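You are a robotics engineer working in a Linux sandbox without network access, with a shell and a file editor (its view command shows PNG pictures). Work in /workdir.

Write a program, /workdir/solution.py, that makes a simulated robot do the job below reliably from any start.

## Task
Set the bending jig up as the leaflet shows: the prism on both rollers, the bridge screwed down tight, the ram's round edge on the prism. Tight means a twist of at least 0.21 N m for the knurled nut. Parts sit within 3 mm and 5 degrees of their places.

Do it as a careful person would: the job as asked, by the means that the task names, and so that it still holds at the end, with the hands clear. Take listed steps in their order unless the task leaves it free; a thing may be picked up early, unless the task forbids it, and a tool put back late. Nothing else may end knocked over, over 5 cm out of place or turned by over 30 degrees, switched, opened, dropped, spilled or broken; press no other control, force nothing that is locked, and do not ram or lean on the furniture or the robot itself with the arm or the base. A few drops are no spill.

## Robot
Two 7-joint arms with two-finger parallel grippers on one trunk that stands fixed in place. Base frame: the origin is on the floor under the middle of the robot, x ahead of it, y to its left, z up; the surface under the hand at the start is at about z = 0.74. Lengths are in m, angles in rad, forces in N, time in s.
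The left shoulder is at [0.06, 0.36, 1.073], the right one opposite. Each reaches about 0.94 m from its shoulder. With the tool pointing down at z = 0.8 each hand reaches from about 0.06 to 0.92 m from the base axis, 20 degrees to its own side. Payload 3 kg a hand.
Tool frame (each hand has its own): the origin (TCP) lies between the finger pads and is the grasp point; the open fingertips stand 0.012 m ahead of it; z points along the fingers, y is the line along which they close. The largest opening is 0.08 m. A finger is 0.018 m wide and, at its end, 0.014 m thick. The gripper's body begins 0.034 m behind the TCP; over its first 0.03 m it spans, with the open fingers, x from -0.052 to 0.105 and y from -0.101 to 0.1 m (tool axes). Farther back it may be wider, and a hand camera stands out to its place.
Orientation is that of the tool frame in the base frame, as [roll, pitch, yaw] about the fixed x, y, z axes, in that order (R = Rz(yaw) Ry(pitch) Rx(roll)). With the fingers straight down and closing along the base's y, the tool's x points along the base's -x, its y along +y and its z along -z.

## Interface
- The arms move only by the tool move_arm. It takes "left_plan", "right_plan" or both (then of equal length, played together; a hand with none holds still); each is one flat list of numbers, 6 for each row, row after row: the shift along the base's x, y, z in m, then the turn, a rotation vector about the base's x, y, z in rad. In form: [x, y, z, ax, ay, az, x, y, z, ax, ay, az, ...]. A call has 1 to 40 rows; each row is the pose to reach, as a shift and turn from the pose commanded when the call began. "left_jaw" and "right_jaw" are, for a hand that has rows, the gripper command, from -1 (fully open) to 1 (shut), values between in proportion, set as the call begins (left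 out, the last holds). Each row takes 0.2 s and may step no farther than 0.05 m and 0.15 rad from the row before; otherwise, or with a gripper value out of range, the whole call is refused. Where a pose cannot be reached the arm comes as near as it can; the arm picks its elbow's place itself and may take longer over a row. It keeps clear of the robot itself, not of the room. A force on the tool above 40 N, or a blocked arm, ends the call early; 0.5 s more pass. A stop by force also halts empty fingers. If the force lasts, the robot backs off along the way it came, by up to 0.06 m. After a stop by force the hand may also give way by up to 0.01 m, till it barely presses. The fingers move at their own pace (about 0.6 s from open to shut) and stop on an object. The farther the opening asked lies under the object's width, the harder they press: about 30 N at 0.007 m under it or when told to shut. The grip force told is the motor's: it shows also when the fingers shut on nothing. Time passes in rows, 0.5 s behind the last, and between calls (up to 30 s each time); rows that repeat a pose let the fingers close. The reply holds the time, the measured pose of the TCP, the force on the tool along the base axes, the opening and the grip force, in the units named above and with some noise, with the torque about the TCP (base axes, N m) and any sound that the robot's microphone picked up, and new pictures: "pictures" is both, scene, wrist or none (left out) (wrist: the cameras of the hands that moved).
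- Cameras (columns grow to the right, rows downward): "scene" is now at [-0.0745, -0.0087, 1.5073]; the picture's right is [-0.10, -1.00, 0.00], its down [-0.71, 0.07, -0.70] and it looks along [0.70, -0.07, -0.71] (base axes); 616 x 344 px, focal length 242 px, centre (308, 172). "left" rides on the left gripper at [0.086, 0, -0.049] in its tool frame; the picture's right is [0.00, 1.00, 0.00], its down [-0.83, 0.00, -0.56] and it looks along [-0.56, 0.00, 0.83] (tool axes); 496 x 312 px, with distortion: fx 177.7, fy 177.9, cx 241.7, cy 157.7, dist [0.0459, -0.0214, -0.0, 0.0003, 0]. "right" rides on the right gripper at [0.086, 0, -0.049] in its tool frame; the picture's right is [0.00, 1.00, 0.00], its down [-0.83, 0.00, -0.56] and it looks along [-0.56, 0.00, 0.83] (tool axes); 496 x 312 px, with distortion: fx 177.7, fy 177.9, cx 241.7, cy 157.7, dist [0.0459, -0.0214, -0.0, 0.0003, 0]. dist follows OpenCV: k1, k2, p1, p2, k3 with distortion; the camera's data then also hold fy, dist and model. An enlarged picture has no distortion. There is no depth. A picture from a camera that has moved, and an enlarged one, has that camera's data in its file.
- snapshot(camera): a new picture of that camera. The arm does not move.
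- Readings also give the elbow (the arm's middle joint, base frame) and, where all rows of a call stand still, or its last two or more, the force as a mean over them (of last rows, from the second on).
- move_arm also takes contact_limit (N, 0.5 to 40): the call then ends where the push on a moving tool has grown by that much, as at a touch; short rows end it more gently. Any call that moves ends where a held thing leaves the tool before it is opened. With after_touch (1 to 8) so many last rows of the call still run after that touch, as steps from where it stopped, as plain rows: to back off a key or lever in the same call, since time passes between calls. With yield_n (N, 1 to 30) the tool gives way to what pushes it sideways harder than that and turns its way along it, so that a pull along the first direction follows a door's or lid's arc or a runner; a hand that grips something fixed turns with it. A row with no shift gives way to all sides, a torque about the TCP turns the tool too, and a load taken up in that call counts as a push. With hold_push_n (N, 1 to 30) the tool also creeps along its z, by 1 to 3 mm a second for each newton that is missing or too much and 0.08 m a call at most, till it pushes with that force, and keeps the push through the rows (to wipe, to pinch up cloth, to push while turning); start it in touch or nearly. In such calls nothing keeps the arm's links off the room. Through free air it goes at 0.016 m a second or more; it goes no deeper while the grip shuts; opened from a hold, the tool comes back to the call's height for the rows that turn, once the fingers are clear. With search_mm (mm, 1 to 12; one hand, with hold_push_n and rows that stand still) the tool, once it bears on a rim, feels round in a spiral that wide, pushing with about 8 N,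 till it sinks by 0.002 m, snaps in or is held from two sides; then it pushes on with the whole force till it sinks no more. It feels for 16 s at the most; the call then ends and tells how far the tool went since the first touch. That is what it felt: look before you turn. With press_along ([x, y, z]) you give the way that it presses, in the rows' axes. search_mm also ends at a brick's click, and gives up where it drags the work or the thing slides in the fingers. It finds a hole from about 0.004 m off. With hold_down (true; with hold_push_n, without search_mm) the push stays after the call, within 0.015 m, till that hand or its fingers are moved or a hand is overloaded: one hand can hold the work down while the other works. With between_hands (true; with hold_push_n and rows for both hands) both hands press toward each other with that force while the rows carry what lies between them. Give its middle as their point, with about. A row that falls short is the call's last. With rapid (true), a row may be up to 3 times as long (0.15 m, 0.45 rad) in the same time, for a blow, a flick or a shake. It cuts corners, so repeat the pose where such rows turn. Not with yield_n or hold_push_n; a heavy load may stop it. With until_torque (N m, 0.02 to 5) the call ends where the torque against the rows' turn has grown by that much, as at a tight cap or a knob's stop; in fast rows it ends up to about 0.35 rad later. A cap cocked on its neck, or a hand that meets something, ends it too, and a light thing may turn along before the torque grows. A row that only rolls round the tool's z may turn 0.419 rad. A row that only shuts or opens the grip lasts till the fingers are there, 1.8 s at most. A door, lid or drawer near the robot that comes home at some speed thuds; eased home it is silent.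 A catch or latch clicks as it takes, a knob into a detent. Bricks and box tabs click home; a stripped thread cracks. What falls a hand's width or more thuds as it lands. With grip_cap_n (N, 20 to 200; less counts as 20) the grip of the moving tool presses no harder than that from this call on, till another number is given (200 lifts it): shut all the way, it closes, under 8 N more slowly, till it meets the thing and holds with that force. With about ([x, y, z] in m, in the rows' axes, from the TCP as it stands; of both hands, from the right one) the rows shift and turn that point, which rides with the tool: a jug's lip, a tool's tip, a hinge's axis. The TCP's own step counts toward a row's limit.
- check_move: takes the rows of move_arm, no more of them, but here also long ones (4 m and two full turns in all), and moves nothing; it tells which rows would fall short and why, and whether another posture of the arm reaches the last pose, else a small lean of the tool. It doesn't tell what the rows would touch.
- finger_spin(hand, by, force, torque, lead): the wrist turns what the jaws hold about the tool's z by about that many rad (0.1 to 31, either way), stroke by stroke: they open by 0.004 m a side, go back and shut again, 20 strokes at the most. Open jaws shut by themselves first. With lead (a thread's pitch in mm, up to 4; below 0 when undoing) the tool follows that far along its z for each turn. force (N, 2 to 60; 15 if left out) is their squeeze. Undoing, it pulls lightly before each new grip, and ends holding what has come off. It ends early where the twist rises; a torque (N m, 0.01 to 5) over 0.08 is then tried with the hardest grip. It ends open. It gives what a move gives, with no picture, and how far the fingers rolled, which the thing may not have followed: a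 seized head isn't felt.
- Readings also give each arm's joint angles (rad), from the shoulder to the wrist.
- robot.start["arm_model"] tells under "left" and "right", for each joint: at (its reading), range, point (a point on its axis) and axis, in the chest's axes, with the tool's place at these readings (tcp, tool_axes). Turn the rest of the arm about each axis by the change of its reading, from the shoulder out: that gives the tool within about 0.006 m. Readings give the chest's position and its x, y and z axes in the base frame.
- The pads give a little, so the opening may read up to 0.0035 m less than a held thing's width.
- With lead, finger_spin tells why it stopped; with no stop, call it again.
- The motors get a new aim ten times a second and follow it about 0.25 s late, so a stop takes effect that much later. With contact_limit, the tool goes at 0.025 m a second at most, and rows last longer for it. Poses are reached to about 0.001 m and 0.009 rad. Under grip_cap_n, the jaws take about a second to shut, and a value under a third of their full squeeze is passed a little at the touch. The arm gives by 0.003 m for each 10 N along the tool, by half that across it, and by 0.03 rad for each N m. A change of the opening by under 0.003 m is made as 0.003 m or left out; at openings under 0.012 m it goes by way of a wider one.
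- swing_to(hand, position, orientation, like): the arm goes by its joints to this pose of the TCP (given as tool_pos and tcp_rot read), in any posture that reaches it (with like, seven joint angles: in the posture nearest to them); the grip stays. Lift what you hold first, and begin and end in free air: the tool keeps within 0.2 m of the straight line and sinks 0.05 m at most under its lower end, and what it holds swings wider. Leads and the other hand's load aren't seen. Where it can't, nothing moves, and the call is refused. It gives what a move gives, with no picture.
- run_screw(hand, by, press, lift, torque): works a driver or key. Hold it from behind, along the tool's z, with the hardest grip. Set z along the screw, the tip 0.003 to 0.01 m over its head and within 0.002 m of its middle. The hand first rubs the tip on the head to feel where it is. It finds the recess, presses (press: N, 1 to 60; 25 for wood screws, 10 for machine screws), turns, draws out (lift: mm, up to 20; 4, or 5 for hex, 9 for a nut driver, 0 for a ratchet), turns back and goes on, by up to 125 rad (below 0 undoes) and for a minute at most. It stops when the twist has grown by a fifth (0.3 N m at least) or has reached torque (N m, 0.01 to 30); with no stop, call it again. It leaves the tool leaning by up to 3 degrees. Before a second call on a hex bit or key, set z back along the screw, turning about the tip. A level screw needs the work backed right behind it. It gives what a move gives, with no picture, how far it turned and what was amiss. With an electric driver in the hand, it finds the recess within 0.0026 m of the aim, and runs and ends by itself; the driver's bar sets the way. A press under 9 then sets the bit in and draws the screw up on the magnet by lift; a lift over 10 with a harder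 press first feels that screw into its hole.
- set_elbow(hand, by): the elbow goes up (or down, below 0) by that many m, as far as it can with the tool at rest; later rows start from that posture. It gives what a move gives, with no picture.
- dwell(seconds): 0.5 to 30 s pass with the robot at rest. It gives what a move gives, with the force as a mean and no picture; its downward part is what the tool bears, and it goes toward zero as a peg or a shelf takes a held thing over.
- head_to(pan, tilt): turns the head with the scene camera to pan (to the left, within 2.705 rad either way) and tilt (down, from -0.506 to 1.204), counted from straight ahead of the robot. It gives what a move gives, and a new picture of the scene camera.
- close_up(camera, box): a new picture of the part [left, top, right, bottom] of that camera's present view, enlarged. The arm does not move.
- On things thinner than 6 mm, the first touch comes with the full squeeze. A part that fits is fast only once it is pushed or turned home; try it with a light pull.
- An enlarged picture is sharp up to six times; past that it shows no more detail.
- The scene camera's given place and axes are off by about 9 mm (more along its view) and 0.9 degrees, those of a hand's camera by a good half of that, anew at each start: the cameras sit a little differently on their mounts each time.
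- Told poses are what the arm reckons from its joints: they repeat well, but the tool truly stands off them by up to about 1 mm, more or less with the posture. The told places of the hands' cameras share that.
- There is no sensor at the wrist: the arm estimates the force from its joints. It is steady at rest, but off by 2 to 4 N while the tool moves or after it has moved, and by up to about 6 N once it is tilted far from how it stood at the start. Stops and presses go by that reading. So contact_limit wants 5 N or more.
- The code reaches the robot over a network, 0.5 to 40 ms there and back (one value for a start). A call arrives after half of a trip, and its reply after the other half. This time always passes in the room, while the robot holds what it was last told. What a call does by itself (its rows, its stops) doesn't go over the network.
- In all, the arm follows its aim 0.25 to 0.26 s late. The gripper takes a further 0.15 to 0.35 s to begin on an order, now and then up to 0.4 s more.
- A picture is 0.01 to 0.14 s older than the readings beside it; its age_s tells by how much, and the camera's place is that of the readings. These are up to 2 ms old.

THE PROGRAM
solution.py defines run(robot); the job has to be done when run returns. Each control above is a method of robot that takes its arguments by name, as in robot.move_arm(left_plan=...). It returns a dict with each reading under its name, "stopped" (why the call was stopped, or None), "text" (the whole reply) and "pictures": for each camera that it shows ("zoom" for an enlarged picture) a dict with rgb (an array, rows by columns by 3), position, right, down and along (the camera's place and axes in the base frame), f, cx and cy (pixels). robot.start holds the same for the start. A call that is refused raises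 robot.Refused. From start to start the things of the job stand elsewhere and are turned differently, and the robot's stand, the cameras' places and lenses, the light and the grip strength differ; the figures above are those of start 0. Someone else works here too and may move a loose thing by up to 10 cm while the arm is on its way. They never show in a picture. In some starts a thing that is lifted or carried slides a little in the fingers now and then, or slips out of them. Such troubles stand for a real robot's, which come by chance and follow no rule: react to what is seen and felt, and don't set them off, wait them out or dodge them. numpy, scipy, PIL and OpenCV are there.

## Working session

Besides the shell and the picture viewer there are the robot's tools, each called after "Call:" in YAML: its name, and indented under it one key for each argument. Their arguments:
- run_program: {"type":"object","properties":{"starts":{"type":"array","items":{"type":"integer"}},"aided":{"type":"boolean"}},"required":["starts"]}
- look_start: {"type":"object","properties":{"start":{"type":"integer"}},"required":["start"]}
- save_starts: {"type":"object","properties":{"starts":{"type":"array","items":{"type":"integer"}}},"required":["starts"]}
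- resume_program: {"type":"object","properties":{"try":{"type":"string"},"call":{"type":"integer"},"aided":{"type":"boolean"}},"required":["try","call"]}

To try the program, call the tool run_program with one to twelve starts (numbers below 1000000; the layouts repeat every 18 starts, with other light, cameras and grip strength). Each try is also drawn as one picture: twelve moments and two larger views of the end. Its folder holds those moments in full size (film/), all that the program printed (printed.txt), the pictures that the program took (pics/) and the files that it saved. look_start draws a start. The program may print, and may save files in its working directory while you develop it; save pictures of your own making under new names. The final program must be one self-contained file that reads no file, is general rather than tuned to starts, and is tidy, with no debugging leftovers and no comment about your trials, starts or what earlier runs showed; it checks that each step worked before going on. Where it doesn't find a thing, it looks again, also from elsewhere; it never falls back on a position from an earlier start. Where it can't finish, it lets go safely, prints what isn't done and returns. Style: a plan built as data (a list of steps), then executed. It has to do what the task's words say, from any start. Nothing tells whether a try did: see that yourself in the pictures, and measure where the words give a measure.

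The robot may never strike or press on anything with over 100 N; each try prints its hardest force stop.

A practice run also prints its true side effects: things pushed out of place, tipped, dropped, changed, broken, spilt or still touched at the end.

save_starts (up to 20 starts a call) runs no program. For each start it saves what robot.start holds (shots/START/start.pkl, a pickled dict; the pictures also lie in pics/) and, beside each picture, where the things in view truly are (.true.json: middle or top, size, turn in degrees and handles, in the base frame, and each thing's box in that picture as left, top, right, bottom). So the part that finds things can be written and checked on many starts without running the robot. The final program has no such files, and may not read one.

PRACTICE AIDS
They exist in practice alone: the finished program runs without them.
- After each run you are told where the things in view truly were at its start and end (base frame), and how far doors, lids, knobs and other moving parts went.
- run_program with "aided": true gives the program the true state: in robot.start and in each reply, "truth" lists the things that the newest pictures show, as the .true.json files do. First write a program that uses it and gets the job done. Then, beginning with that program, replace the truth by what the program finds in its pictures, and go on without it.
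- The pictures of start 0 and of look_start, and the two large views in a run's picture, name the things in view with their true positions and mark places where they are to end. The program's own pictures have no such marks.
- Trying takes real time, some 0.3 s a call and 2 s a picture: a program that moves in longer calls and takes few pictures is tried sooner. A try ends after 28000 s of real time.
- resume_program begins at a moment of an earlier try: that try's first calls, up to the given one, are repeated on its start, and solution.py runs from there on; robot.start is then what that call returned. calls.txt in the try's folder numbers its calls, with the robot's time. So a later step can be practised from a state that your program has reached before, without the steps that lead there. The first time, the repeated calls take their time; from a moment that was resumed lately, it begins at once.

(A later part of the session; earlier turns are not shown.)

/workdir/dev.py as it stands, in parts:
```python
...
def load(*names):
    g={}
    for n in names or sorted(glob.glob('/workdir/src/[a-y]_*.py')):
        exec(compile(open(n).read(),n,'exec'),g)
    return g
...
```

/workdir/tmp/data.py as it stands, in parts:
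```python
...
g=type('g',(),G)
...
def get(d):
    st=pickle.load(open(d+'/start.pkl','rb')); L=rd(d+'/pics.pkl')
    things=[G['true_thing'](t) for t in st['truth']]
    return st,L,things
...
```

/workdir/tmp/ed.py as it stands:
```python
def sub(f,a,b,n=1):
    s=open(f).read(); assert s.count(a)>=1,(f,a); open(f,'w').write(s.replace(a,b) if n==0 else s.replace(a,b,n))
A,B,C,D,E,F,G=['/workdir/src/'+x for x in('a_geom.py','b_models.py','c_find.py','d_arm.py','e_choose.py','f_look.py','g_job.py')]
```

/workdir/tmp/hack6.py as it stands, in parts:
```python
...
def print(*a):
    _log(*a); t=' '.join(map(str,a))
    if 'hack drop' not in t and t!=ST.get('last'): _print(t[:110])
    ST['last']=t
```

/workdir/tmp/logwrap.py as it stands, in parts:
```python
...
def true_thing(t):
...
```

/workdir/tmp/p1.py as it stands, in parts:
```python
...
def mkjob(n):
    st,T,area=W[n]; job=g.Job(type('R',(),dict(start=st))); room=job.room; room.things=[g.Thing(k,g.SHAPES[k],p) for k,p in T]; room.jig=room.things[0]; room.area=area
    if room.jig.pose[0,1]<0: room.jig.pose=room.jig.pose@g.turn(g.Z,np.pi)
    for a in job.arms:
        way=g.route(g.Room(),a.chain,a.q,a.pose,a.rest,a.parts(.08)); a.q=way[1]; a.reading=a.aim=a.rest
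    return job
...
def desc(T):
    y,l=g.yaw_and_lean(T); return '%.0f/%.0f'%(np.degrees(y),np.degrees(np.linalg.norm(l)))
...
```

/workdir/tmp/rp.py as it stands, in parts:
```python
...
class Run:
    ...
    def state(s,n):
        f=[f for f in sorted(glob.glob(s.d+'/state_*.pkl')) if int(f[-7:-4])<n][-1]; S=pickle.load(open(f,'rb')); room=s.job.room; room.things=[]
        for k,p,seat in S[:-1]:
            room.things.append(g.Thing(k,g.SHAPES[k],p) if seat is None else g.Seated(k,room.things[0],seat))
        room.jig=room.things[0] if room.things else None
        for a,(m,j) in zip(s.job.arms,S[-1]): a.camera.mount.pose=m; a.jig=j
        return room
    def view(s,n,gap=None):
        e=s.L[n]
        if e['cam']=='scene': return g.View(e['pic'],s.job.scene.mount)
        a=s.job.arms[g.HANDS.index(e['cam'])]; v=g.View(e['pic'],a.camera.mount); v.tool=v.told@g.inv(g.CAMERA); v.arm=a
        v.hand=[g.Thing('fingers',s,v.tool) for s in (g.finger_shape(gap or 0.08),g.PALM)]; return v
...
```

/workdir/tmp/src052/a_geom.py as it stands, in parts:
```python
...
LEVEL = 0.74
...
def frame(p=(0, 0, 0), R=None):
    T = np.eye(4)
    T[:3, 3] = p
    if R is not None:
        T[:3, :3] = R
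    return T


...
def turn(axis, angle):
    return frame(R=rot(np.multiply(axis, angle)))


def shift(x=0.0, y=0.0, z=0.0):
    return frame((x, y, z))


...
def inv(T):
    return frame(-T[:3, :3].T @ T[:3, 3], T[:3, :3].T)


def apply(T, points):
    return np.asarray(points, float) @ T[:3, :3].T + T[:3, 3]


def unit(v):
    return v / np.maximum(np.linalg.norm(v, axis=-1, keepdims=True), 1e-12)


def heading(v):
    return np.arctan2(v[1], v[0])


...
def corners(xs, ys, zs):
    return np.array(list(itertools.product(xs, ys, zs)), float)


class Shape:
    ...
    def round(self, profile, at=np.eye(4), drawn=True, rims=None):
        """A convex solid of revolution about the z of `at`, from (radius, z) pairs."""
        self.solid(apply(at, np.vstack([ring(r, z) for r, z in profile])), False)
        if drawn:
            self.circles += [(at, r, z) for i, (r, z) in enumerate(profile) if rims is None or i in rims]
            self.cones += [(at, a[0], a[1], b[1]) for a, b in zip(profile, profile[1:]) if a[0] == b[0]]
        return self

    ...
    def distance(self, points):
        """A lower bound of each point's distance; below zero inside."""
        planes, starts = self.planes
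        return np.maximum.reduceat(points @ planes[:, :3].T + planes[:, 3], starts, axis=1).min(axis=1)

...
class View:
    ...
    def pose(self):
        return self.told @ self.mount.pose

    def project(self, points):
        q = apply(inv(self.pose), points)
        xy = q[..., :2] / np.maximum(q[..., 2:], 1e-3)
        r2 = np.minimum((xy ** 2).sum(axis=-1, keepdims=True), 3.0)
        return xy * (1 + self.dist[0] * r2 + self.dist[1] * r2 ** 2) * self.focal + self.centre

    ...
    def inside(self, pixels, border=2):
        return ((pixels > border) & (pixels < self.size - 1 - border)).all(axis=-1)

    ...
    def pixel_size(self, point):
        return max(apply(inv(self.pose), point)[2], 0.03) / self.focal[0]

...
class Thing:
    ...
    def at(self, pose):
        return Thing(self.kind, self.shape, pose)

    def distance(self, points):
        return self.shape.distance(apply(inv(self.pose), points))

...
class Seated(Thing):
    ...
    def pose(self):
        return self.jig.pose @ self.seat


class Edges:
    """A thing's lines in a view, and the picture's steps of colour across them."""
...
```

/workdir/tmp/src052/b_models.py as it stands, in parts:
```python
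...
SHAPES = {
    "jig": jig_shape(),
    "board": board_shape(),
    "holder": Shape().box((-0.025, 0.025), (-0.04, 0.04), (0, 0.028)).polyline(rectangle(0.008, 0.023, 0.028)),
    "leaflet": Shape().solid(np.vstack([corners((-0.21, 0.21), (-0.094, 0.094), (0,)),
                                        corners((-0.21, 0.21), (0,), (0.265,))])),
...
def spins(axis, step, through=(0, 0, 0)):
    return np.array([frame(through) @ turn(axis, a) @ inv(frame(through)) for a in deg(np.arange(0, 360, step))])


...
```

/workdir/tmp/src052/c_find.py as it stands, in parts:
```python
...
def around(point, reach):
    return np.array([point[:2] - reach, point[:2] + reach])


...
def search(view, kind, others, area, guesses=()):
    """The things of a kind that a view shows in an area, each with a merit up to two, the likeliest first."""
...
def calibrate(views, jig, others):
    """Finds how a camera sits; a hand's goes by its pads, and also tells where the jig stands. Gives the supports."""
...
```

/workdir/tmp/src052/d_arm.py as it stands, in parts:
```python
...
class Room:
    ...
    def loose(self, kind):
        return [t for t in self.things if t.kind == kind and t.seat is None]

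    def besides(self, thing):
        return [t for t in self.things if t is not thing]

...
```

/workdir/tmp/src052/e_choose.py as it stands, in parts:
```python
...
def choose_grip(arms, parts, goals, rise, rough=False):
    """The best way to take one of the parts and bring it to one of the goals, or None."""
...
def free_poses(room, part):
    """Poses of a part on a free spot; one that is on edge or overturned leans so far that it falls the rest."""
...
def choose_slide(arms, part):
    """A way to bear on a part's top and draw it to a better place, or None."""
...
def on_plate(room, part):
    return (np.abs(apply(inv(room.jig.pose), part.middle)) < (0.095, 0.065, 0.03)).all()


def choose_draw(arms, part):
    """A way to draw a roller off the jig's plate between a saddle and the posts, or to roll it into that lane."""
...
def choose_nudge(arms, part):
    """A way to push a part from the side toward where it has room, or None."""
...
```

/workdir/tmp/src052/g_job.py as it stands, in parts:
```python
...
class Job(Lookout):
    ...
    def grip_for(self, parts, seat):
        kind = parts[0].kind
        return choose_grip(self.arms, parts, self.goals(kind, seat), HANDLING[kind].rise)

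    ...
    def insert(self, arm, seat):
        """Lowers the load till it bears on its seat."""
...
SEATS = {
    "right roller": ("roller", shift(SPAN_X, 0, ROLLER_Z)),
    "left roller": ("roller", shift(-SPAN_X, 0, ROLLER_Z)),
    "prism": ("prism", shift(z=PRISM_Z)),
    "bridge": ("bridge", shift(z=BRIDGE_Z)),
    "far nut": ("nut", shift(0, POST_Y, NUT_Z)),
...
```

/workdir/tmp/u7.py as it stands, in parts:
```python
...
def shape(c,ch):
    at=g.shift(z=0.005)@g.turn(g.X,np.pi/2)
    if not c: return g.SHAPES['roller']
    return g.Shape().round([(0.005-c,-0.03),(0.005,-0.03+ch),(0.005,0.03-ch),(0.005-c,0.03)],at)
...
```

View /workdir/tmp/m.png

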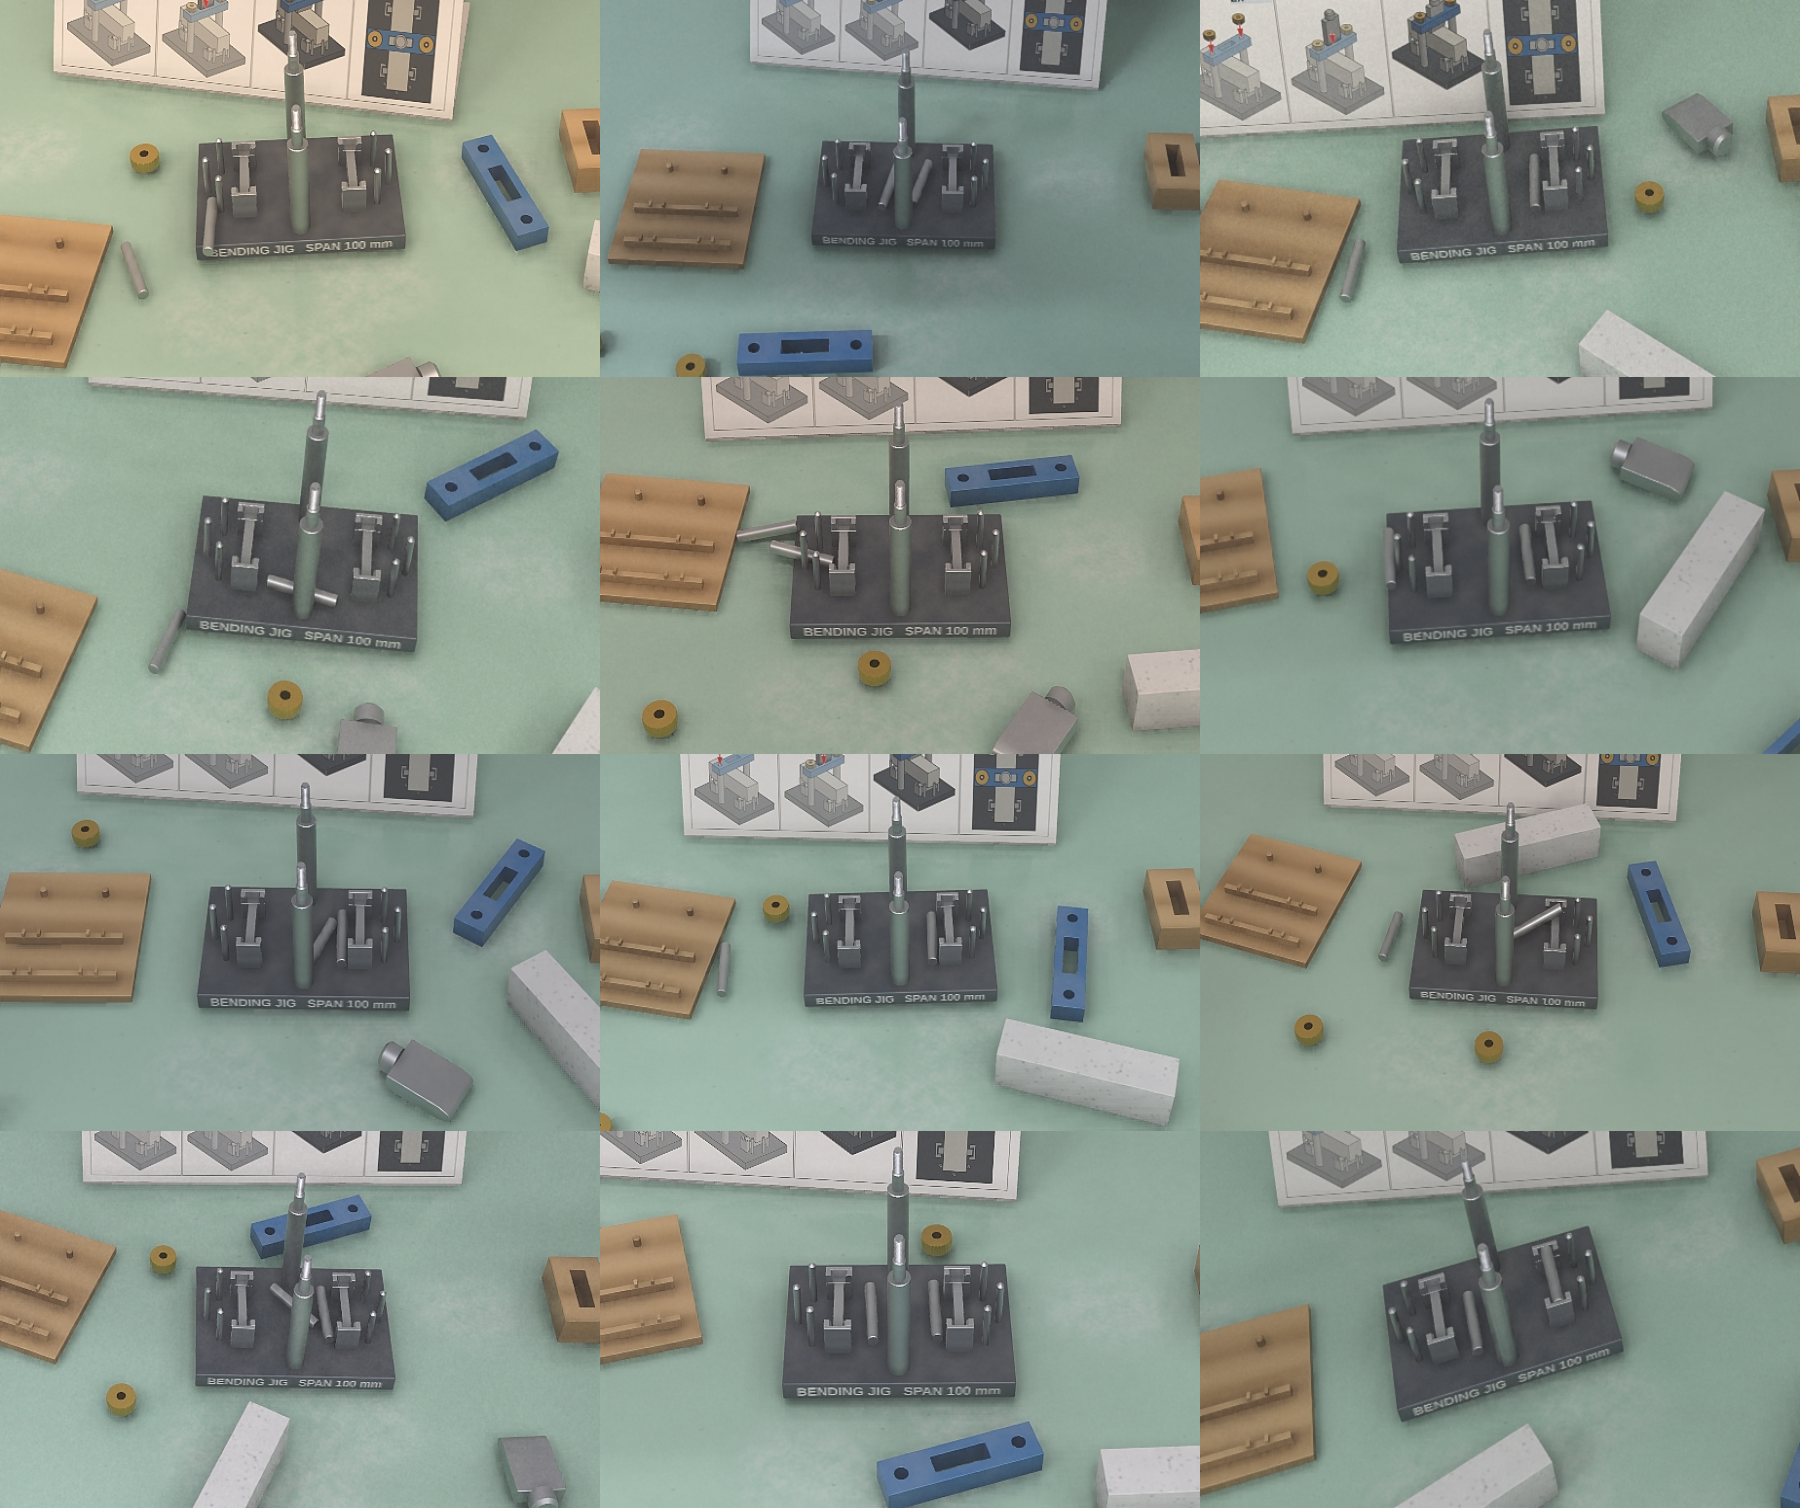

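```bash
cd /workdir/tmp; cat > j1.py <<'EOF'
from rp import *
import time
def cases():
    for s in (0,1,2,3,5,7,8,10,11,13,15,17):
        r=Run('053_start%d'%s); sc=[n for n,e in r.L.items() if e['cam']=='scene' and n>22]
        # close-ups of the jig: the second of two scene pictures in a row
        cl=[n for n in sc if n-1 in sc and n+1 not in sc and any(r.L.get(n+k,{}).get('tag')=='jigview' for k in range(1,12))]
        for n in cl[-1:]:
            room=r.state(n); tr=[]
            for m in (n-1,n): tr+=[t for t in r.L[m]['truth'] or [] if 'roller' in t['name'] and not any(np.allclose(t['centre'],u['centre'],atol=.003) for u in tr)]
            hv=[m for m in r.L if m>n and r.L[m]['cam']!='scene' and m-1 in r.L][:3]
            room.things=[t for t in room.things if t.kind!='roller']
            yield s,r,room,n,hv,tr
if __name__=='__main__':
  for s,r,room,n,hv,tr in cases():
    if s%2!=int(sys.argv[1]): continue
    C=np.array([t['centre'] for t in tr]); print(s,[np.round(g.apply(g.inv(room.jig.pose),c)*1000).astype(int).tolist() for c in C])
    for m in [n-1,n]+hv+[h-1 for h in hv]:
        v=r.view(m); f=g.search(v,'roller',room.things,g.around(room.jig.place,0.19))[:3]
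        print('   ',m,r.L[m]['cam'][0],' | '.join('%.2f #%d %.0fmm'%(me,np.argmin(np.linalg.norm(C-t.middle,axis=1)),1000*np.linalg.norm(C-t.middle,axis=1).min()) for me,t in f),flush=True)
EOF
export OMP_NUM_THREADS=1; python3 j1.py 0 > j1a.txt & python3 j1.py 1 > j1b.txt; wait; cat j1a.txt j1b.txt
```

```text
Traceback (most recent call last):
  File "/workdir/tmp/j1.py", line 17, in <module>
    C=np.array([t['centre'] for t in tr]); print(s,[np.round(g.apply(g.inv(room.jig.pose),c)*1000).astype(int).tolist() for c in C])
                                                                           ^^^^^^^^^^^^^
AttributeError: 'NoneType' object has no attribute 'pose'
Traceback (most recent call last):
  File "/workdir/tmp/j1.py", line 17, in <module>
    C=np.array([t['centre'] for t in tr]); print(s,[np.round(g.apply(g.inv(room.jig.pose),c)*1000).astype(int).tolist() for c in C])
                                                                           ^^^^^^^^^^^^^
AttributeError: 'NoneType' object has no attribute 'pose'
```

```bash
cd /workdir/tmp; ls ../runs/053_start0 ../runs/053_start1; python3 - <<'EOF'
from rp import *
r=Run('053_start0'); print([(n,e['cam'][0],e['tag'][:4]) for n,e in r.L.items()])
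EOF
```

```text
../runs/053_start0:
calls.txt
film
film.png
pics
pics.pkl
printed.txt
solution.py
start.pkl
state_000.pkl
trace.txt

../runs/053_start1:
calls.txt
film
film.png
pics
pics.pkl
printed.txt
solution.py
start.pkl
state_000.pkl
trace.txt
[(3, 's', 'surv'), (5, 'l', ''), (7, 'l', ''), (9, 'l', ''), (12, 'r', ''), (14, 'r', ''), (16, 'r', ''), (18, 's', ''), (19, 's', 'surv'), (20, 's', 'surv'), (21, 's', 'surv'), (22, 's', 'surv'), (23, 's', 'surv'), (24, 's', 'surv'), (26, 'l', 'hove'), (27, 'l', 'hove'), (30, 'l', 'take'), (34, 'l', 'take'), (39, 's', ''), (40, 's', ''), (42, 'l', 'jigv'), (43, 'l', 'jigv'), (45, 'l', 'jigv'), (46, 'l', 'jigv'), (48, 'l', 'jigv'), (49, 'l', 'jigv'), (51, 'l', 'hove'), (52, 'l', 'hove'), (55, 'l', 'take'), (59, 'l', 'take'), (64, 's', 'jigv'), (65, 's', 'jigv'), (67, 'l', 'jigv'), (68, 'l', 'jigv'), (70, 'l', 'jigv'), (71, 'l', 'jigv'), (73, 'l', 'jigv'), (74, 'l', 'jigv')]
```

```bash
cd /workdir/tmp; cat > j0.py <<'EOF'
from rp import *
out={}
for d in sorted(glob.glob('/workdir/runs/053_start*')):
    s=int(d.split('start')[1]); r=Run(os.path.basename(d)); room=r.job.room
    sc=[n for n,e in r.L.items() if e['cam']=='scene']; T={}
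    for t in r.L[sc[0]]['truth']: T.setdefault(t['name'],[]).append(t)
    room.things=[g.true_thing(t) for k in T for t in T[k] if 'roller' not in k]
    jig=room.jig=room.loose('jig')[0]; jig.pose=jig.pose@g.turn(g.Z,np.pi*(jig.pose[0,1]<0)); room.things.remove(jig); room.things.insert(0,jig)
    for a in r.job.arms:
        ns=[n for n,e in r.L.items() if e['cam']==a.hand and n<sc[1]]
        sup=g.calibrate([r.view(n) for n in ns],jig,room.besides(jig)); a.jig=jig.pose
    g.calibrate([r.view(sc[1])],jig,[])
    pickle.dump([(t.kind,t.pose,t.seat) for t in room.things]+[[(x.camera.mount.pose,x.jig) for x in r.job.arms]],open(d+'/state_020.pkl','wb')); pickle.dump(r.job.scene.mount.pose,open(d+'/scene.pkl','wb'))
    print(s,np.round(sup,2))
EOF
OMP_NUM_THREADS=1 python3 j0.py; cat > j1.py <<'EOF'
from rp import *
import time
def cases():
    for s in (0,1,2,3,5,7,8,10,11,13,15,17):
        r=Run('053_start%d'%s); r.job.scene.mount.pose=pickle.load(open(r.d+'/scene.pkl','rb'))
        n=[n for n,e in r.L.items() if e['cam']=='scene'][-1]
        room=r.state(n); tr=[t for t in r.L[n-1]['truth'] if 'roller' in t['name']]
        hv=[m for m in r.L if m>n and m-1>n and m-1 in r.L]
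        yield s,r,room,n,hv,tr
if __name__=='__main__':
  for k,(s,r,room,n,hv,tr) in enumerate(cases()):
    if k%2!=int(sys.argv[1]): continue
    C=np.array([t['centre'] for t in tr]); print(s,[np.round(g.apply(g.inv(room.jig.pose),c)*1000).astype(int).tolist() for c in C])
    for m in [n-1,n]+hv+[h-1 for h in hv]:
        v=r.view(m); f=g.search(v,'roller',room.things,g.around(room.jig.place,0.19))[:3]
        print('   ',m,r.L[m]['cam'][0],' | '.join('%.2f #%d %.0fmm'%(me,np.argmin(np.linalg.norm(C-t.middle,axis=1)),1000*np.linalg.norm(C-t.middle,axis=1).min()) for me,t in f),flush=True)
EOF
export OMP_NUM_THREADS=1; python3 j1.py 0 > j1a.txt & python3 j1.py 1 > j1b.txt; wait; cat j1a.txt j1b.txt
```

```text
Traceback (most recent call last):
  File "/workdir/tmp/j0.py", line 8, in <module>
    jig=room.jig=room.loose('jig')[0]; jig.pose=jig.pose@g.turn(g.Z,np.pi*(jig.pose[0,1]<0)); room.things.remove(jig); room.things.insert(0,jig)
                 ~~~~~~~~~~~~~~~~~^^^
IndexError: list index out of range
Traceback (most recent call last):
  File "/workdir/tmp/j1.py", line 11, in <module>
    for k,(s,r,room,n,hv,tr) in enumerate(cases()):
                                ~~~~~~~~~^^^^^^^^^
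  File "/workdir/tmp/j1.py", line 5, in cases
    r=Run('053_start%d'%s); r.job.scene.mount.pose=pickle.load(open(r.d+'/scene.pkl','rb'))
                                                               ~~~~^^^^^^^^^^^^^^^^^^^^^^^
FileNotFoundError: [Errno 2] No such file or directory: '/workdir/runs/053_start0/scene.pkl'
Traceback (most recent call last):
  File "/workdir/tmp/j1.py", line 11, in <module>
    for k,(s,r,room,n,hv,tr) in enumerate(cases()):
                                ~~~~~~~~~^^^^^^^^^
  File "/workdir/tmp/j1.py", line 5, in cases
    r=Run('053_start%d'%s); r.job.scene.mount.pose=pickle.load(open(r.d+'/scene.pkl','rb'))
                                                               ~~~~^^^^^^^^^^^^^^^^^^^^^^^
FileNotFoundError: [Errno 2] No such file or directory: '/workdir/runs/053_start0/scene.pkl'
```

```bash
cd /workdir/tmp; python3 - <<'EOF'
from rp import *
r=Run('053_start0'); print([t['name'] for t in r.start['truth']])
for n in (3,5,18,19,39,40,42,43,64,65): print(n,[t['name'][-6:] for t in r.L[n]['truth'] or []])
EOF
```

```text
['support roller', 'support roller', 'concrete prism', 'blue bridge', 'loading ram', 'knurled nut', 'knurled nut', 'parts board', 'wooden holder', 'bending jig base']
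3 ['roller', 'roller', ' prism', 'bridge', 'ng ram', 'ed nut', 'ed nut']
5 ['roller', 'roller', ' prism', 'bridge', 'ng ram', 'ed nut', 'ed nut', 'g base', ' board', 'eaflet', 'holder']
18 ['roller', 'roller', ' prism', 'bridge', 'ng ram', 'ed nut', 'ed nut']
19 ['roller', 'roller', ' prism', 'bridge', 'ng ram', 'ed nut', 'ed nut']
39 ['roller', 'roller', ' prism', 'bridge', 'ng ram', 'ed nut', 'ed nut']
40 ['roller', 'roller', ' prism', 'bridge', 'ng ram', 'ed nut', 'ed nut']
42 ['roller', 'roller', ' prism', 'bridge', 'ng ram', 'ed nut', 'ed nut', 'g base', ' board', 'eaflet', 'holder']
43 ['roller', 'roller', ' prism', 'bridge', 'ng ram', 'ed nut', 'ed nut', 'g base', ' board', 'eaflet', 'holder']
64 ['roller', 'roller', ' prism', 'bridge', 'ng ram', 'ed nut', 'ed nut']
65 ['roller', 'roller', ' prism', 'bridge', 'ng ram', 'ed nut', 'ed nut']
```

```bash
cd /workdir/tmp; python3 - <<'EOF'
from ed import *
sub('j0.py',"    for t in r.L[sc[0]]['truth']: T.setdefault(t['name'],[]).append(t)\n","    for e in list(r.L.values())[::-1]:\n        for t in e['truth'] or []: T.setdefault(t['name'],[u for u in e['truth'] if u['name']==t['name']])\n")
EOF
export OMP_NUM_THREADS=1; python3 j0.py;  python3 j1.py 0 > j1a.txt & python3 j1.py 1 > j1b.txt; wait; cat j1a.txt j1b.txt
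```

```text
0 [0.81 0.8  0.83]
1 [0.83 0.8  0.82]
10 [0.82 0.79 0.85]
11 [0.8  0.78 0.8 ]
13 [0.79 0.78 0.81]
15 [0.74 0.73 0.81]
17 [0.73 0.74 0.78]
2 [0.76 0.78 0.86]
3 [0.76 0.78 0.8 ]
5 [0.77 0.75 0.82]
7 [0.77 0.76 0.84]
8 [0.79 0.73 0.84]
0 [[-81, -47, 23], [-150, -74, 5]]
    64 s 1.56 #1 4mm | 1.29 #0 5mm
    65 s 1.48 #1 3mm | 1.42 #0 5mm
    68 l 
    71 l 1.45 #0 3mm
    74 l 1.35 #1 1mm | 1.22 #0 5mm
    67 l 1.29 #1 1mm | 1.21 #0 2mm
    70 l 1.42 #1 2mm | 1.40 #0 3mm
    73 l 1.47 #1 2mm | 1.14 #0 5mm
2 [[31, -7, 23], [-135, -70, 5]]
    67 s 1.55 #1 3mm | 1.47 #0 4mm
    68 s 1.33 #1 2mm | 1.21 #0 5mm
    71 l 0.80 #1 3mm
    74 l 1.00 #0 5mm
    77 l 1.32 #1 1mm | 1.07 #0 3mm | 0.82 #0 73mm
    70 l 1.35 #1 0mm
    73 l 1.37 #1 2mm
    76 l 1.08 #1 1mm
5 [[-86, 11, 23], [-120, 50, 14]]
    51 s 1.44 #1 8mm | 1.18 #0 6mm
    52 s 1.47 #1 16mm | 1.07 #0 5mm
    55 l 1.18 #0 3mm | 0.80 #1 19mm
    58 l 1.53 #1 7mm | 1.23 #0 3mm
    61 l 0.92 #1 24mm
    54 l 1.21 #0 3mm | 1.08 #1 2mm
    57 l 1.28 #1 11mm | 1.27 #0 19mm
    60 l 0.89 #1 24mm
8 [[34, -4, 23], [13, -12, 23]]
    64 s 
    65 s 
    68 l 
    71 l 
    74 l 
    67 l 
    70 l 
    73 l 
11 [[31, 11, 33], [-123, 11, 5]]
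    67 s 1.41 #1 2mm
    68 s 1.39 #1 1mm
    71 l 1.43 #1 2mm | 0.96 #0 104mm
    74 l 1.43 #1 3mm | 1.11 #0 106mm
    77 l 1.41 #1 1mm | 1.20 #0 15mm | 1.00 #0 116mm
    70 l 1.37 #1 1mm | 0.72 #0 103mm
    73 l 1.46 #1 2mm | 1.13 #0 107mm | 1.00 #0 12mm
    76 l 1.17 #0 15mm | 0.97 #1 117mm | 0.80 #1 1mm
15 [[32, 6, 23], [-21, 3, 23]]
    67 s 1.31 #1 6mm
    68 s 1.35 #1 4mm | 1.18 #0 3mm
    71 l 1.26 #1 3mm | 1.07 #0 127mm
    74 l 1.23 #1 3mm | 1.01 #0 126mm | 0.99 #0 5mm
    77 l 
    70 l 0.32 #0 144mm
    73 l 1.39 #1 3mm | 0.64 #0 128mm | 0.38 #1 206mm
    76 l 0.33 #0 144mm
1 [[-16, -4, 23], [16, 0, 23]]
    64 s 0.91 #1 10mm
    65 s 1.17 #1 10mm
    68 l 1.52 #0 3mm
    71 l 1.46 #1 4mm
    74 l 1.46 #1 3mm | 0.65 #0 78mm | 0.52 #0 80mm
    67 l 1.49 #0 3mm
    70 l 1.48 #1 4mm | 1.11 #0 190mm
    73 l 1.39 #1 3mm | 1.14 #0 179mm | 0.30 #0 77mm
3 [[0, -32, 23], [-107, -78, 5]]
    64 s 1.30 #1 1mm
    65 s 1.40 #1 1mm
    68 l 
    71 l 
    74 l 1.55 #1 2mm | 0.67 #0 74mm
    67 l 1.22 #1 2mm | 0.73 #0 50mm
    70 l 1.35 #1 2mm | 0.28 #1 106mm
    73 l 1.29 #1 9mm | 0.69 #0 75mm
7 [[-92, 6, 23], [29, 1, 23]]
    64 s 1.03 #0 7mm
    65 s 1.30 #1 4mm | 1.00 #0 6mm
    68 l 1.38 #0 24mm
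    71 l 1.48 #0 3mm | 1.10 #1 3mm | 0.91 #1 120mm
    74 l 
    67 l 1.38 #0 4mm
    70 l 1.48 #1 2mm | 1.45 #0 3mm
    73 l 
10 [[33, -4, 23], [-179, -18, 5]]
    67 s 1.54 #1 2mm
    68 s 1.28 #0 3mm | 1.28 #1 1mm
    71 l 
    74 l 0.94 #0 5mm
    77 l 1.39 #1 2mm | 1.04 #0 2mm
    70 l 1.32 #1 2mm
    73 l 1.30 #0 4mm | 1.06 #1 2mm
    76 l 1.20 #1 1mm | 0.58 #0 70mm | 0.32 #0 113mm
13 [[3, 13, 23], [33, 4, 23]]
    67 s 1.10 #1 3mm
    68 s 1.19 #1 3mm
    71 l 1.03 #0 3mm | 0.73 #0 89mm | 0.66 #0 106mm
    74 l 1.33 #0 2mm
    77 l 1.16 #0 4mm | 0.28 #0 137mm
    70 l 0.67 #0 86mm
    73 l 1.30 #0 3mm
    76 l 0.63 #0 133mm | 0.63 #0 101mm
17 [[50, 0, 40], [-23, -8, 23]]
    73 s 1.45 #1 4mm
    74 s 1.28 #1 3mm
    77 l 1.27 #1 3mm | 0.68 #1 74mm
    80 l 1.14 #1 2mm | 0.96 #1 133mm
    83 l 
    76 l 1.47 #1 3mm | 0.77 #1 139mm
    79 l 1.09 #1 152mm | 0.90 #1 129mm
    82 l 0.37 #1 70mm
```

```bash
cd /workdir/tmp; cat > rod.py <<'EOF'
from j1 import *
globals().update({k:v for k,v in G.items() if not k.startswith('__') and k not in('run','print','pickle','time')})
from scipy.ndimage import grey_dilation
def rests(area, things, step=0.002):
    """The middles and directions of a roller wherever in an area it could come to lie on the things."""
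    low = area[0] - 0.03
    tops = np.full(np.int32((area[1] + 0.03 - low) / step) + 2, LEVEL)
    skin = np.vstack([apply(thing.pose, thing.shape.skin) for thing in things])
    cells = np.int32(np.round((skin[:, :2] - low) / step))
    within = ((cells >= 0) & (cells < tops.shape)).all(axis=1)
    np.maximum.at(tops, tuple(cells[within].T), skin[within, 2])
    squares = 0.005 ** 2 - ((step * np.mgrid[-2:3, -2:3]) ** 2).sum(axis=0)
    heights = grey_dilation(tops, footprint=squares > 0, structure=np.sqrt(np.abs(squares)))
    places = corners(*(np.arange(a, b, step) for a, b in area.T), (0,))[:, :2]
    along, middles, ways = np.linspace(-0.025, 0.025, 10), [], []
    behind, ahead = np.mgrid[:5, 5:10].reshape(2, -1)
    for way in spins(Z, 6)[:30, :2, 0]:
        z = heights[tuple(np.int32(np.round((places[:, None] + along[:, None] * way - low) / step)).T)].T
        slopes = (z[:, ahead] - z[:, behind]) / (along[ahead] - along[behind])
        levels = z[:, behind] - slopes * along[behind]
        best = np.arange(len(z)), levels.argmax(axis=1)
        fine = (levels[best] < LEVEL + 0.056) & (np.abs(slopes[best]) < 0.9)
        middles.append(np.c_[places, levels[best]][fine])
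        ways.append(unit(np.c_[np.tile(way, (len(z), 1)), slopes[best]])[fine])
    return np.vstack(middles), np.vstack(ways)

NEUTRAL=0.3
def rodness(view, middles, ways, things):
    """How well edges that no known thing accounts for run along both sides of rollers."""
    pixel = view.pixel_size(middles[len(middles) // 2])
    light = cv2.GaussianBlur(np.log(view.smooth + 10), (0, 0), 0.0007 / pixel)
    gx, gy = (cv2.Sobel(light, -1, *d, scale=0.001 / pixel / 8) for d in ((1, 0), (0, 1)))
    known = np.zeros(light.shape[:2], np.float32)
    for thing in things:
        known[tuple(np.int32(Edges(view, thing, 0, things, 1).pixels.round()).T[::-1])] = 1
    known = cv2.dilate(known, np.ones((2 * round(0.001 / pixel) + 1,) * 2))
    tensor = cv2.GaussianBlur(np.dstack([(gx * gx).mean(2), (gx * gy).mean(2), (gy * gy).mean(2), known]), (0, 0), 0.0005 / pixel)
    across = 0.005 * unit(np.cross(ways, middles - view.pose[:3, 3]))
    sides = []
    for k in (-1, 1):
        a, b = (view.project(middles + k * across + s * ways).astype(np.float32) for s in (-0.026, 0.026))
        u, v = unit(b - a).T[:, :, None]
        pixels = a[:, None] + (b - a)[:, None] * np.linspace(0, 1, 7, dtype=np.float32)[:, None]
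        i, j = np.int32(np.clip(pixels + 0.5, 0, view.size - 1)).transpose(2, 0, 1)
        xx, xy, yy, kn = tensor[j, i].transpose(2, 0, 1)
        e = np.sqrt(np.maximum(v * v * xx - 2 * u * v * xy + u * u * yy - 3 * (u * u * xx + 2 * u * v * xy + v * v * yy), 0))
        e = e / (e + 0.03)
        e = np.where(view.inside(pixels), e - kn * np.maximum(e - NEUTRAL, 0), NEUTRAL)
        sides.append(e.mean(axis=1))
    return np.sqrt(sides[0] * sides[1])
def tops(score,middles,ways,n=4):
    out=[];score=score.copy()
    for _ in range(n):
        k=score.argmax(); out.append((score[k],k)); score[(np.linalg.norm(middles-middles[k],axis=1)<0.012)]=0
    return out
if __name__=='__main__':
  for k,(s,r,room,n,hv,tr) in enumerate(cases()):
    if k%2!=int(sys.argv[1]): continue
    C=np.array([t['centre'] for t in tr]); t0=time.time(); M,W=rests(around(room.jig.place,0.13),room.things)
    print(s,[np.round(g.apply(g.inv(room.jig.pose),c)*1000).astype(int).tolist() for c in C],len(M),'%.1fs'%(time.time()-t0))
    S=[]
    def rep(name,sc): print('   ',name,' | '.join('%.2f #%d %.0fmm'%(me,np.argmin(np.linalg.norm(C-M[k],axis=1)),1000*np.linalg.norm(C-M[k],axis=1).min()) for me,k in tops(sc,M,W)),'%.1fs'%(time.time()-t0),flush=True)
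    for m in [n]+hv:
        v=r.view(m); S.append(rodness(v,M,W,room.things+v.hand))
        if m==n: rep(r.L[m]['cam'][0],S[-1])
    rep('hands',np.mean(S[1:],axis=0)); rep('ALL',np.mean(S,axis=0))
EOF
export OMP_NUM_THREADS=1; python3 rod.py 0 > j1a.txt & python3 rod.py 1 > j1b.txt; wait; cat j1a.txt j1b.txt
```

```text
0 [[-81, -47, 23], [-150, -74, 5]] 435636 0.4s
    s 0.71 #0 15mm | 0.66 #0 243mm | 0.64 #0 4mm | 0.63 #0 37mm 1.2s
1 [[-16, -4, 23], [16, 0, 23]] 447331 0.4s
    s 0.69 #1 9mm | 0.67 #0 20mm | 0.66 #0 5mm | 0.64 #0 75mm 1.2sTraceback (most recent call last):
  File "/workdir/tmp/rod.py", line 64, in <module>
    v=r.view(m); S.append(rodness(v,M,W,room.things+v.hand))
                          ~~~~~~~^^^^^^^^^^^^^^^^^^^^^^^^^^
  File "/workdir/tmp/rod.py", line 35, in rodness
    known[tuple(np.int32(Edges(view, thing, 0, things, 1).pixels.round()).T[::-1])] = 1
                         ~~~~~^^^^^^^^^^^^^^^^^^^^^^^^^^^
  File "/workdir/src/a_geom.py", line 375, in __init__
    points, ways = thing.shape.outline(apply(inv(thing.pose), eye), spacing * self.scale)
                   ~~~~~~~~~~~~~~~~~~~^^^^^^^^^^^^^^^^^^^^^^^^^^^^^^^^^^^^^^^^^^^^^^^^^^^
  File "/workdir/src/a_geom.py", line 226, in outline
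    points, ways = np.vstack(points), np.vstack(ways)
                   ~~~~~~~~~^^^^^^^^
    return _nx.concatenate(arrs, 0, dtype=dtype, casting=casting)
           ~~~~~~~~~~~~~~~^^^^^^^^^^^^^^^^^^^^^^^^^^^^^^^^^^^^^^^
ValueError: need at least one array to concatenate
Traceback (most recent call last):
  File "/workdir/tmp/rod.py", line 64, in <module>
    v=r.view(m); S.append(rodness(v,M,W,room.things+v.hand))
                          ~~~~~~~^^^^^^^^^^^^^^^^^^^^^^^^^^
  File "/workdir/tmp/rod.py", line 35, in rodness
    known[tuple(np.int32(Edges(view, thing, 0, things, 1).pixels.round()).T[::-1])] = 1
                         ~~~~~^^^^^^^^^^^^^^^^^^^^^^^^^^^
  File "/workdir/src/a_geom.py", line 375, in __init__
    points, ways = thing.shape.outline(apply(inv(thing.pose), eye), spacing * self.scale)
                   ~~~~~~~~~~~~~~~~~~~^^^^^^^^^^^^^^^^^^^^^^^^^^^^^^^^^^^^^^^^^^^^^^^^^^^
  File "/workdir/src/a_geom.py", line 226, in outline
    points, ways = np.vstack(points), np.vstack(ways)
                   ~~~~~~~~~^^^^^^^^
ValueError: need at least one array to concatenate
```

```bash
cd /workdir/tmp; python3 - <<'EOF'
from ed import *
sub('rod.py',"def rodness(view, middles, ways, things):","def rodness(view, middles, ways, things, SAT=float(os.environ.get('SAT',0.06))):")
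sub('rod.py',"Edges(view, thing, 0, things, 1)","Edges(view, thing, 0, things + view.hand, 1)")
sub('rod.py',"room.things+v.hand","room.things")
sub('rod.py',"e + 0.03","e + SAT")
EOF
export OMP_NUM_THREADS=1; python3 rod.py 0 > j1a.txt & python3 rod.py 1 > j1b.txt; wait; cat j1a.txt j1b.txt
```

```text
0 [[-81, -47, 23], [-150, -74, 5]] 435636 0.4s
    s 0.58 #0 15mm | 0.54 #0 243mm | 0.53 #0 232mm | 0.53 #0 4mm 1.2s
    hands 0.45 #0 11mm | 0.39 #0 2mm | 0.36 #0 255mm | 0.36 #0 13mm 3.3s
    ALL 0.47 #0 11mm | 0.42 #0 4mm | 0.37 #0 240mm | 0.36 #0 232mm 3.3s
2 [[31, -7, 23], [-135, -70, 5]] 388727 0.2s
    s 0.67 #0 103mm | 0.64 #0 105mm | 0.62 #0 5mm | 0.54 #0 19mm 0.9s
    hands 0.45 #0 106mm | 0.44 #0 104mm | 0.42 #0 103mm | 0.42 #0 3mm 2.8s
    ALL 0.50 #0 103mm | 0.49 #0 105mm | 0.45 #0 3mm | 0.44 #0 103mm 2.8s
5 [[-86, 11, 23], [-120, 50, 14]] 447153 0.2s
    s 0.63 #1 2mm | 0.60 #0 84mm | 0.58 #0 93mm | 0.58 #0 175mm 0.9s
    hands 0.51 #0 5mm | 0.45 #0 11mm | 0.39 #1 3mm | 0.37 #1 28mm 3.0s
    ALL 0.45 #0 5mm | 0.41 #1 3mm | 0.39 #0 11mm | 0.38 #1 14mm 3.0s
8 [[34, -4, 23], [13, -12, 23]] 447258 0.2s
    s 0.58 #1 78mm | 0.55 #1 95mm | 0.52 #0 4mm | 0.51 #0 22mm 1.0s
    hands 0.46 #1 4mm | 0.42 #1 15mm | 0.39 #0 3mm | 0.36 #0 21mm 3.0s
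    ALL 0.44 #1 10mm | 0.41 #0 3mm | 0.37 #0 13mm | 0.36 #1 85mm 3.0s
11 [[31, 11, 33], [-123, 11, 5]] 435829 0.2s
    s 0.54 #0 6mm | 0.51 #1 102mm | 0.50 #0 109mm | 0.48 #0 100mm 0.8s
    hands 0.49 #0 2mm | 0.38 #0 14mm | 0.37 #1 3mm | 0.32 #0 16mm 2.7s
    ALL 0.48 #0 2mm | 0.37 #1 3mm | 0.36 #0 14mm | 0.34 #0 112mm 2.8s
15 [[32, 6, 23], [-21, 3, 23]] 447268 0.2s
    s 0.67 #0 6mm | 0.64 #1 4mm | 0.61 #0 6mm | 0.57 #1 26mm 0.9s
    hands 0.55 #1 4mm | 0.48 #1 15mm | 0.43 #1 9mm | 0.43 #0 4mm 2.9s
    ALL 0.51 #1 4mm | 0.49 #0 4mm | 0.48 #1 15mm | 0.41 #1 9mm 2.9s
1 [[-16, -4, 23], [16, 0, 23]] 447331 0.4s
    s 0.56 #1 9mm | 0.54 #0 5mm | 0.52 #0 20mm | 0.50 #1 8mm 1.2s
    hands 0.58 #0 4mm | 0.48 #1 3mm | 0.47 #0 15mm | 0.44 #0 10mm 3.4s
    ALL 0.51 #0 4mm | 0.48 #1 2mm | 0.43 #0 15mm | 0.42 #1 13mm 3.4s
3 [[0, -32, 23], [-107, -78, 5]] 446266 0.2s
    s 0.62 #0 55mm | 0.59 #1 50mm | 0.58 #0 44mm | 0.52 #0 39mm 1.0s
    hands 0.42 #0 4mm | 0.37 #1 1mm | 0.35 #1 14mm | 0.35 #0 16mm 3.2s
    ALL 0.42 #0 4mm | 0.34 #0 12mm | 0.34 #1 5mm | 0.32 #1 16mm 3.2s
7 [[-92, 6, 23], [29, 1, 23]] 442548 0.2s
    s 0.67 #1 4mm | 0.55 #1 16mm | 0.49 #1 71mm | 0.48 #1 74mm 0.9s
    hands 0.40 #1 4mm | 0.34 #0 4mm | 0.34 #1 9mm | 0.33 #1 16mm 2.9s
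    ALL 0.45 #1 4mm | 0.36 #1 9mm | 0.35 #1 18mm | 0.31 #1 11mm 2.9s
10 [[33, -4, 23], [-179, -18, 5]] 442932 0.2s
    s 0.59 #0 104mm | 0.58 #0 117mm | 0.57 #0 7mm | 0.56 #0 91mm 0.9s
    hands 0.40 #0 5mm | 0.36 #0 10mm | 0.36 #0 9mm | 0.31 #0 21mm 2.9s
    ALL 0.44 #0 2mm | 0.39 #0 13mm | 0.37 #0 109mm | 0.37 #0 12mm 2.9s
13 [[3, 13, 23], [33, 4, 23]] 440276 0.2s
    s 0.63 #1 5mm | 0.54 #1 8mm | 0.54 #1 75mm | 0.53 #1 79mm 0.8s
    hands 0.64 #0 6mm | 0.55 #0 8mm | 0.49 #0 20mm | 0.45 #0 19mm 2.8s
    ALL 0.57 #0 6mm | 0.48 #0 8mm | 0.47 #1 5mm | 0.43 #0 20mm 2.8s
17 [[50, 0, 40], [-23, -8, 23]] 441640 0.2s
    s 0.67 #1 5mm | 0.58 #1 8mm | 0.56 #1 16mm | 0.54 #1 73mm 0.9s
    hands 0.49 #1 3mm | 0.43 #0 2mm | 0.42 #1 14mm | 0.39 #1 10mm 2.7s
    ALL 0.52 #1 3mm | 0.45 #1 16mm | 0.41 #0 2mm | 0.40 #1 10mm 2.7s
```

```bash
cd /workdir/tmp; cat > j2.py <<'EOF'
from j1 import *
from p1 import mkjob,desc
def true_roller(t,jig):
    tilt=np.radians(90-t['tilt']); c=np.array(t['centre']); yaw=np.radians(t['yaw'])
    return [g.Thing('roller',g.SHAPES['roller'],g.frame(c)@g.turn(g.Z,yaw)@g.turn(g.X,k*tilt)@g.shift(z=-0.005)) for k in (1,-1)]
def local(room,p):
    T=g.inv(room.jig.pose)@p.pose; return '%s %.0f'%(np.round(g.apply(g.inv(room.jig.pose),p.middle)*1000).astype(int).tolist(),(np.degrees(g.heading(T[:3,1]))%180)-90)
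def dry_out(job,p,seat):
    room,arms=job.room,job.arms; out=[]
    for _ in range(5):
        c=job.grip_for([p],seat)
        if c: return out+['GRIP']
        for name,f in (('relay',lambda:g.choose_grip(arms,[p],g.free_poses(room,p),0.05,True)),('draw',lambda:g.choose_draw(arms,p)),('slide',lambda:g.choose_slide(arms,p)),('nudge',lambda:g.choose_nudge(arms,p))):
            c=f()
            if c: break
        if not c: return out+['STUCK']
        out.append('%s %s %s'%(name,desc(c.grasp),'' if c.width else np.round(room.jig.pose[:3,:3].T@(c.goal-p.pose)[:3,3]*1000))); p.pose=c.goal
        if not c.width and not g.on_plate(room,p): p.pose=g.shift(z=g.LEVEL-p.bottom)@p.pose
    return out
if __name__=='__main__':
  i=0
  for s,r,room0,n,hv,tr in cases():
    for t in tr:
        i+=1
        if i%2!=int(sys.argv[1]): continue
        job=mkjob(s); room=job.room; room.things=[x for x in room.things if x.kind!='roller']
        p=max(true_roller(t,room.jig),key=lambda p:room.jig.distance(g.apply(p.pose,p.shape.skin)).min()); room.things.append(p); t0=time.time()
        print(s,local(room,p),'tilt',t['tilt'],' | '.join(dry_out(job,p,g.SEATS['right roller'][1])),'%.0fs'%(time.time()-t0),flush=True)
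EOF
export OMP_NUM_THREADS=1; timeout 560 python3 j2.py 0 > j1a.txt & timeout 560 python3 j2.py 1 > j1b.txt; wait; cat j1a.txt j1b.txt
```

```text
0 [-150, -74, 5] 19 tilt 90 GRIP 0s
1 [16, 0, 23] -15 tilt 90 draw -75/30 [10. -0.  0.] | draw -90/25 [10. -0.  0.] | relay 75/10  | GRIP 322s
2 [-135, -70, 5] -9 tilt 90 relay -99/0  | GRIP 1s
3 [-108, -80, 5] -15 tilt 90 GRIP 0s
5 [-120, 49, 14] -70 tilt 71 GRIP 1s
7 [29, 0, 23] 0 tilt 90 relay -90/0  | GRIP 6s
0 [-81, -47, 23] -3 tilt 90 relay -3/10  | GRIP 6s
1 [-16, -4, 23] -14 tilt 90 draw -90/40 [-10.   0.   0.] | relay -104/15  | GRIP 154s
2 [31, -6, 23] -1 tilt 90 relay -91/10  | GRIP 6s
3 [-1, -34, 23] 76 tilt 90 draw 30/46 [ -0. -55.   0.] | relay -14/15  | GRIP 25s
5 [-86, 10, 23] 70 tilt 90 relay -110/0  | GRIP 4s
7 [-92, 6, 23] 1 tilt 90 GRIP 0s
8 [34, -3, 23] -0 tilt 90 relay -90/0  | GRIP 5s
10 [33, -5, 23] -1 tilt 90 relay -91/0  | GRIP 6s
11 [30, 9, 33] 57 tilt 68 nudge -90/25 [ -0. -50.   0.] | draw 90/25 [-20. -42.   0.] | relay -123/3  | GRIP 36s
13 [2, 10, 23] 43 tilt 90 GRIP 0s
15 [31, 6, 23] 2 tilt 90 relay 92/10  | GRIP 6s
17 [50, -2, 40] -1 tilt 90 GRIP 0s
```

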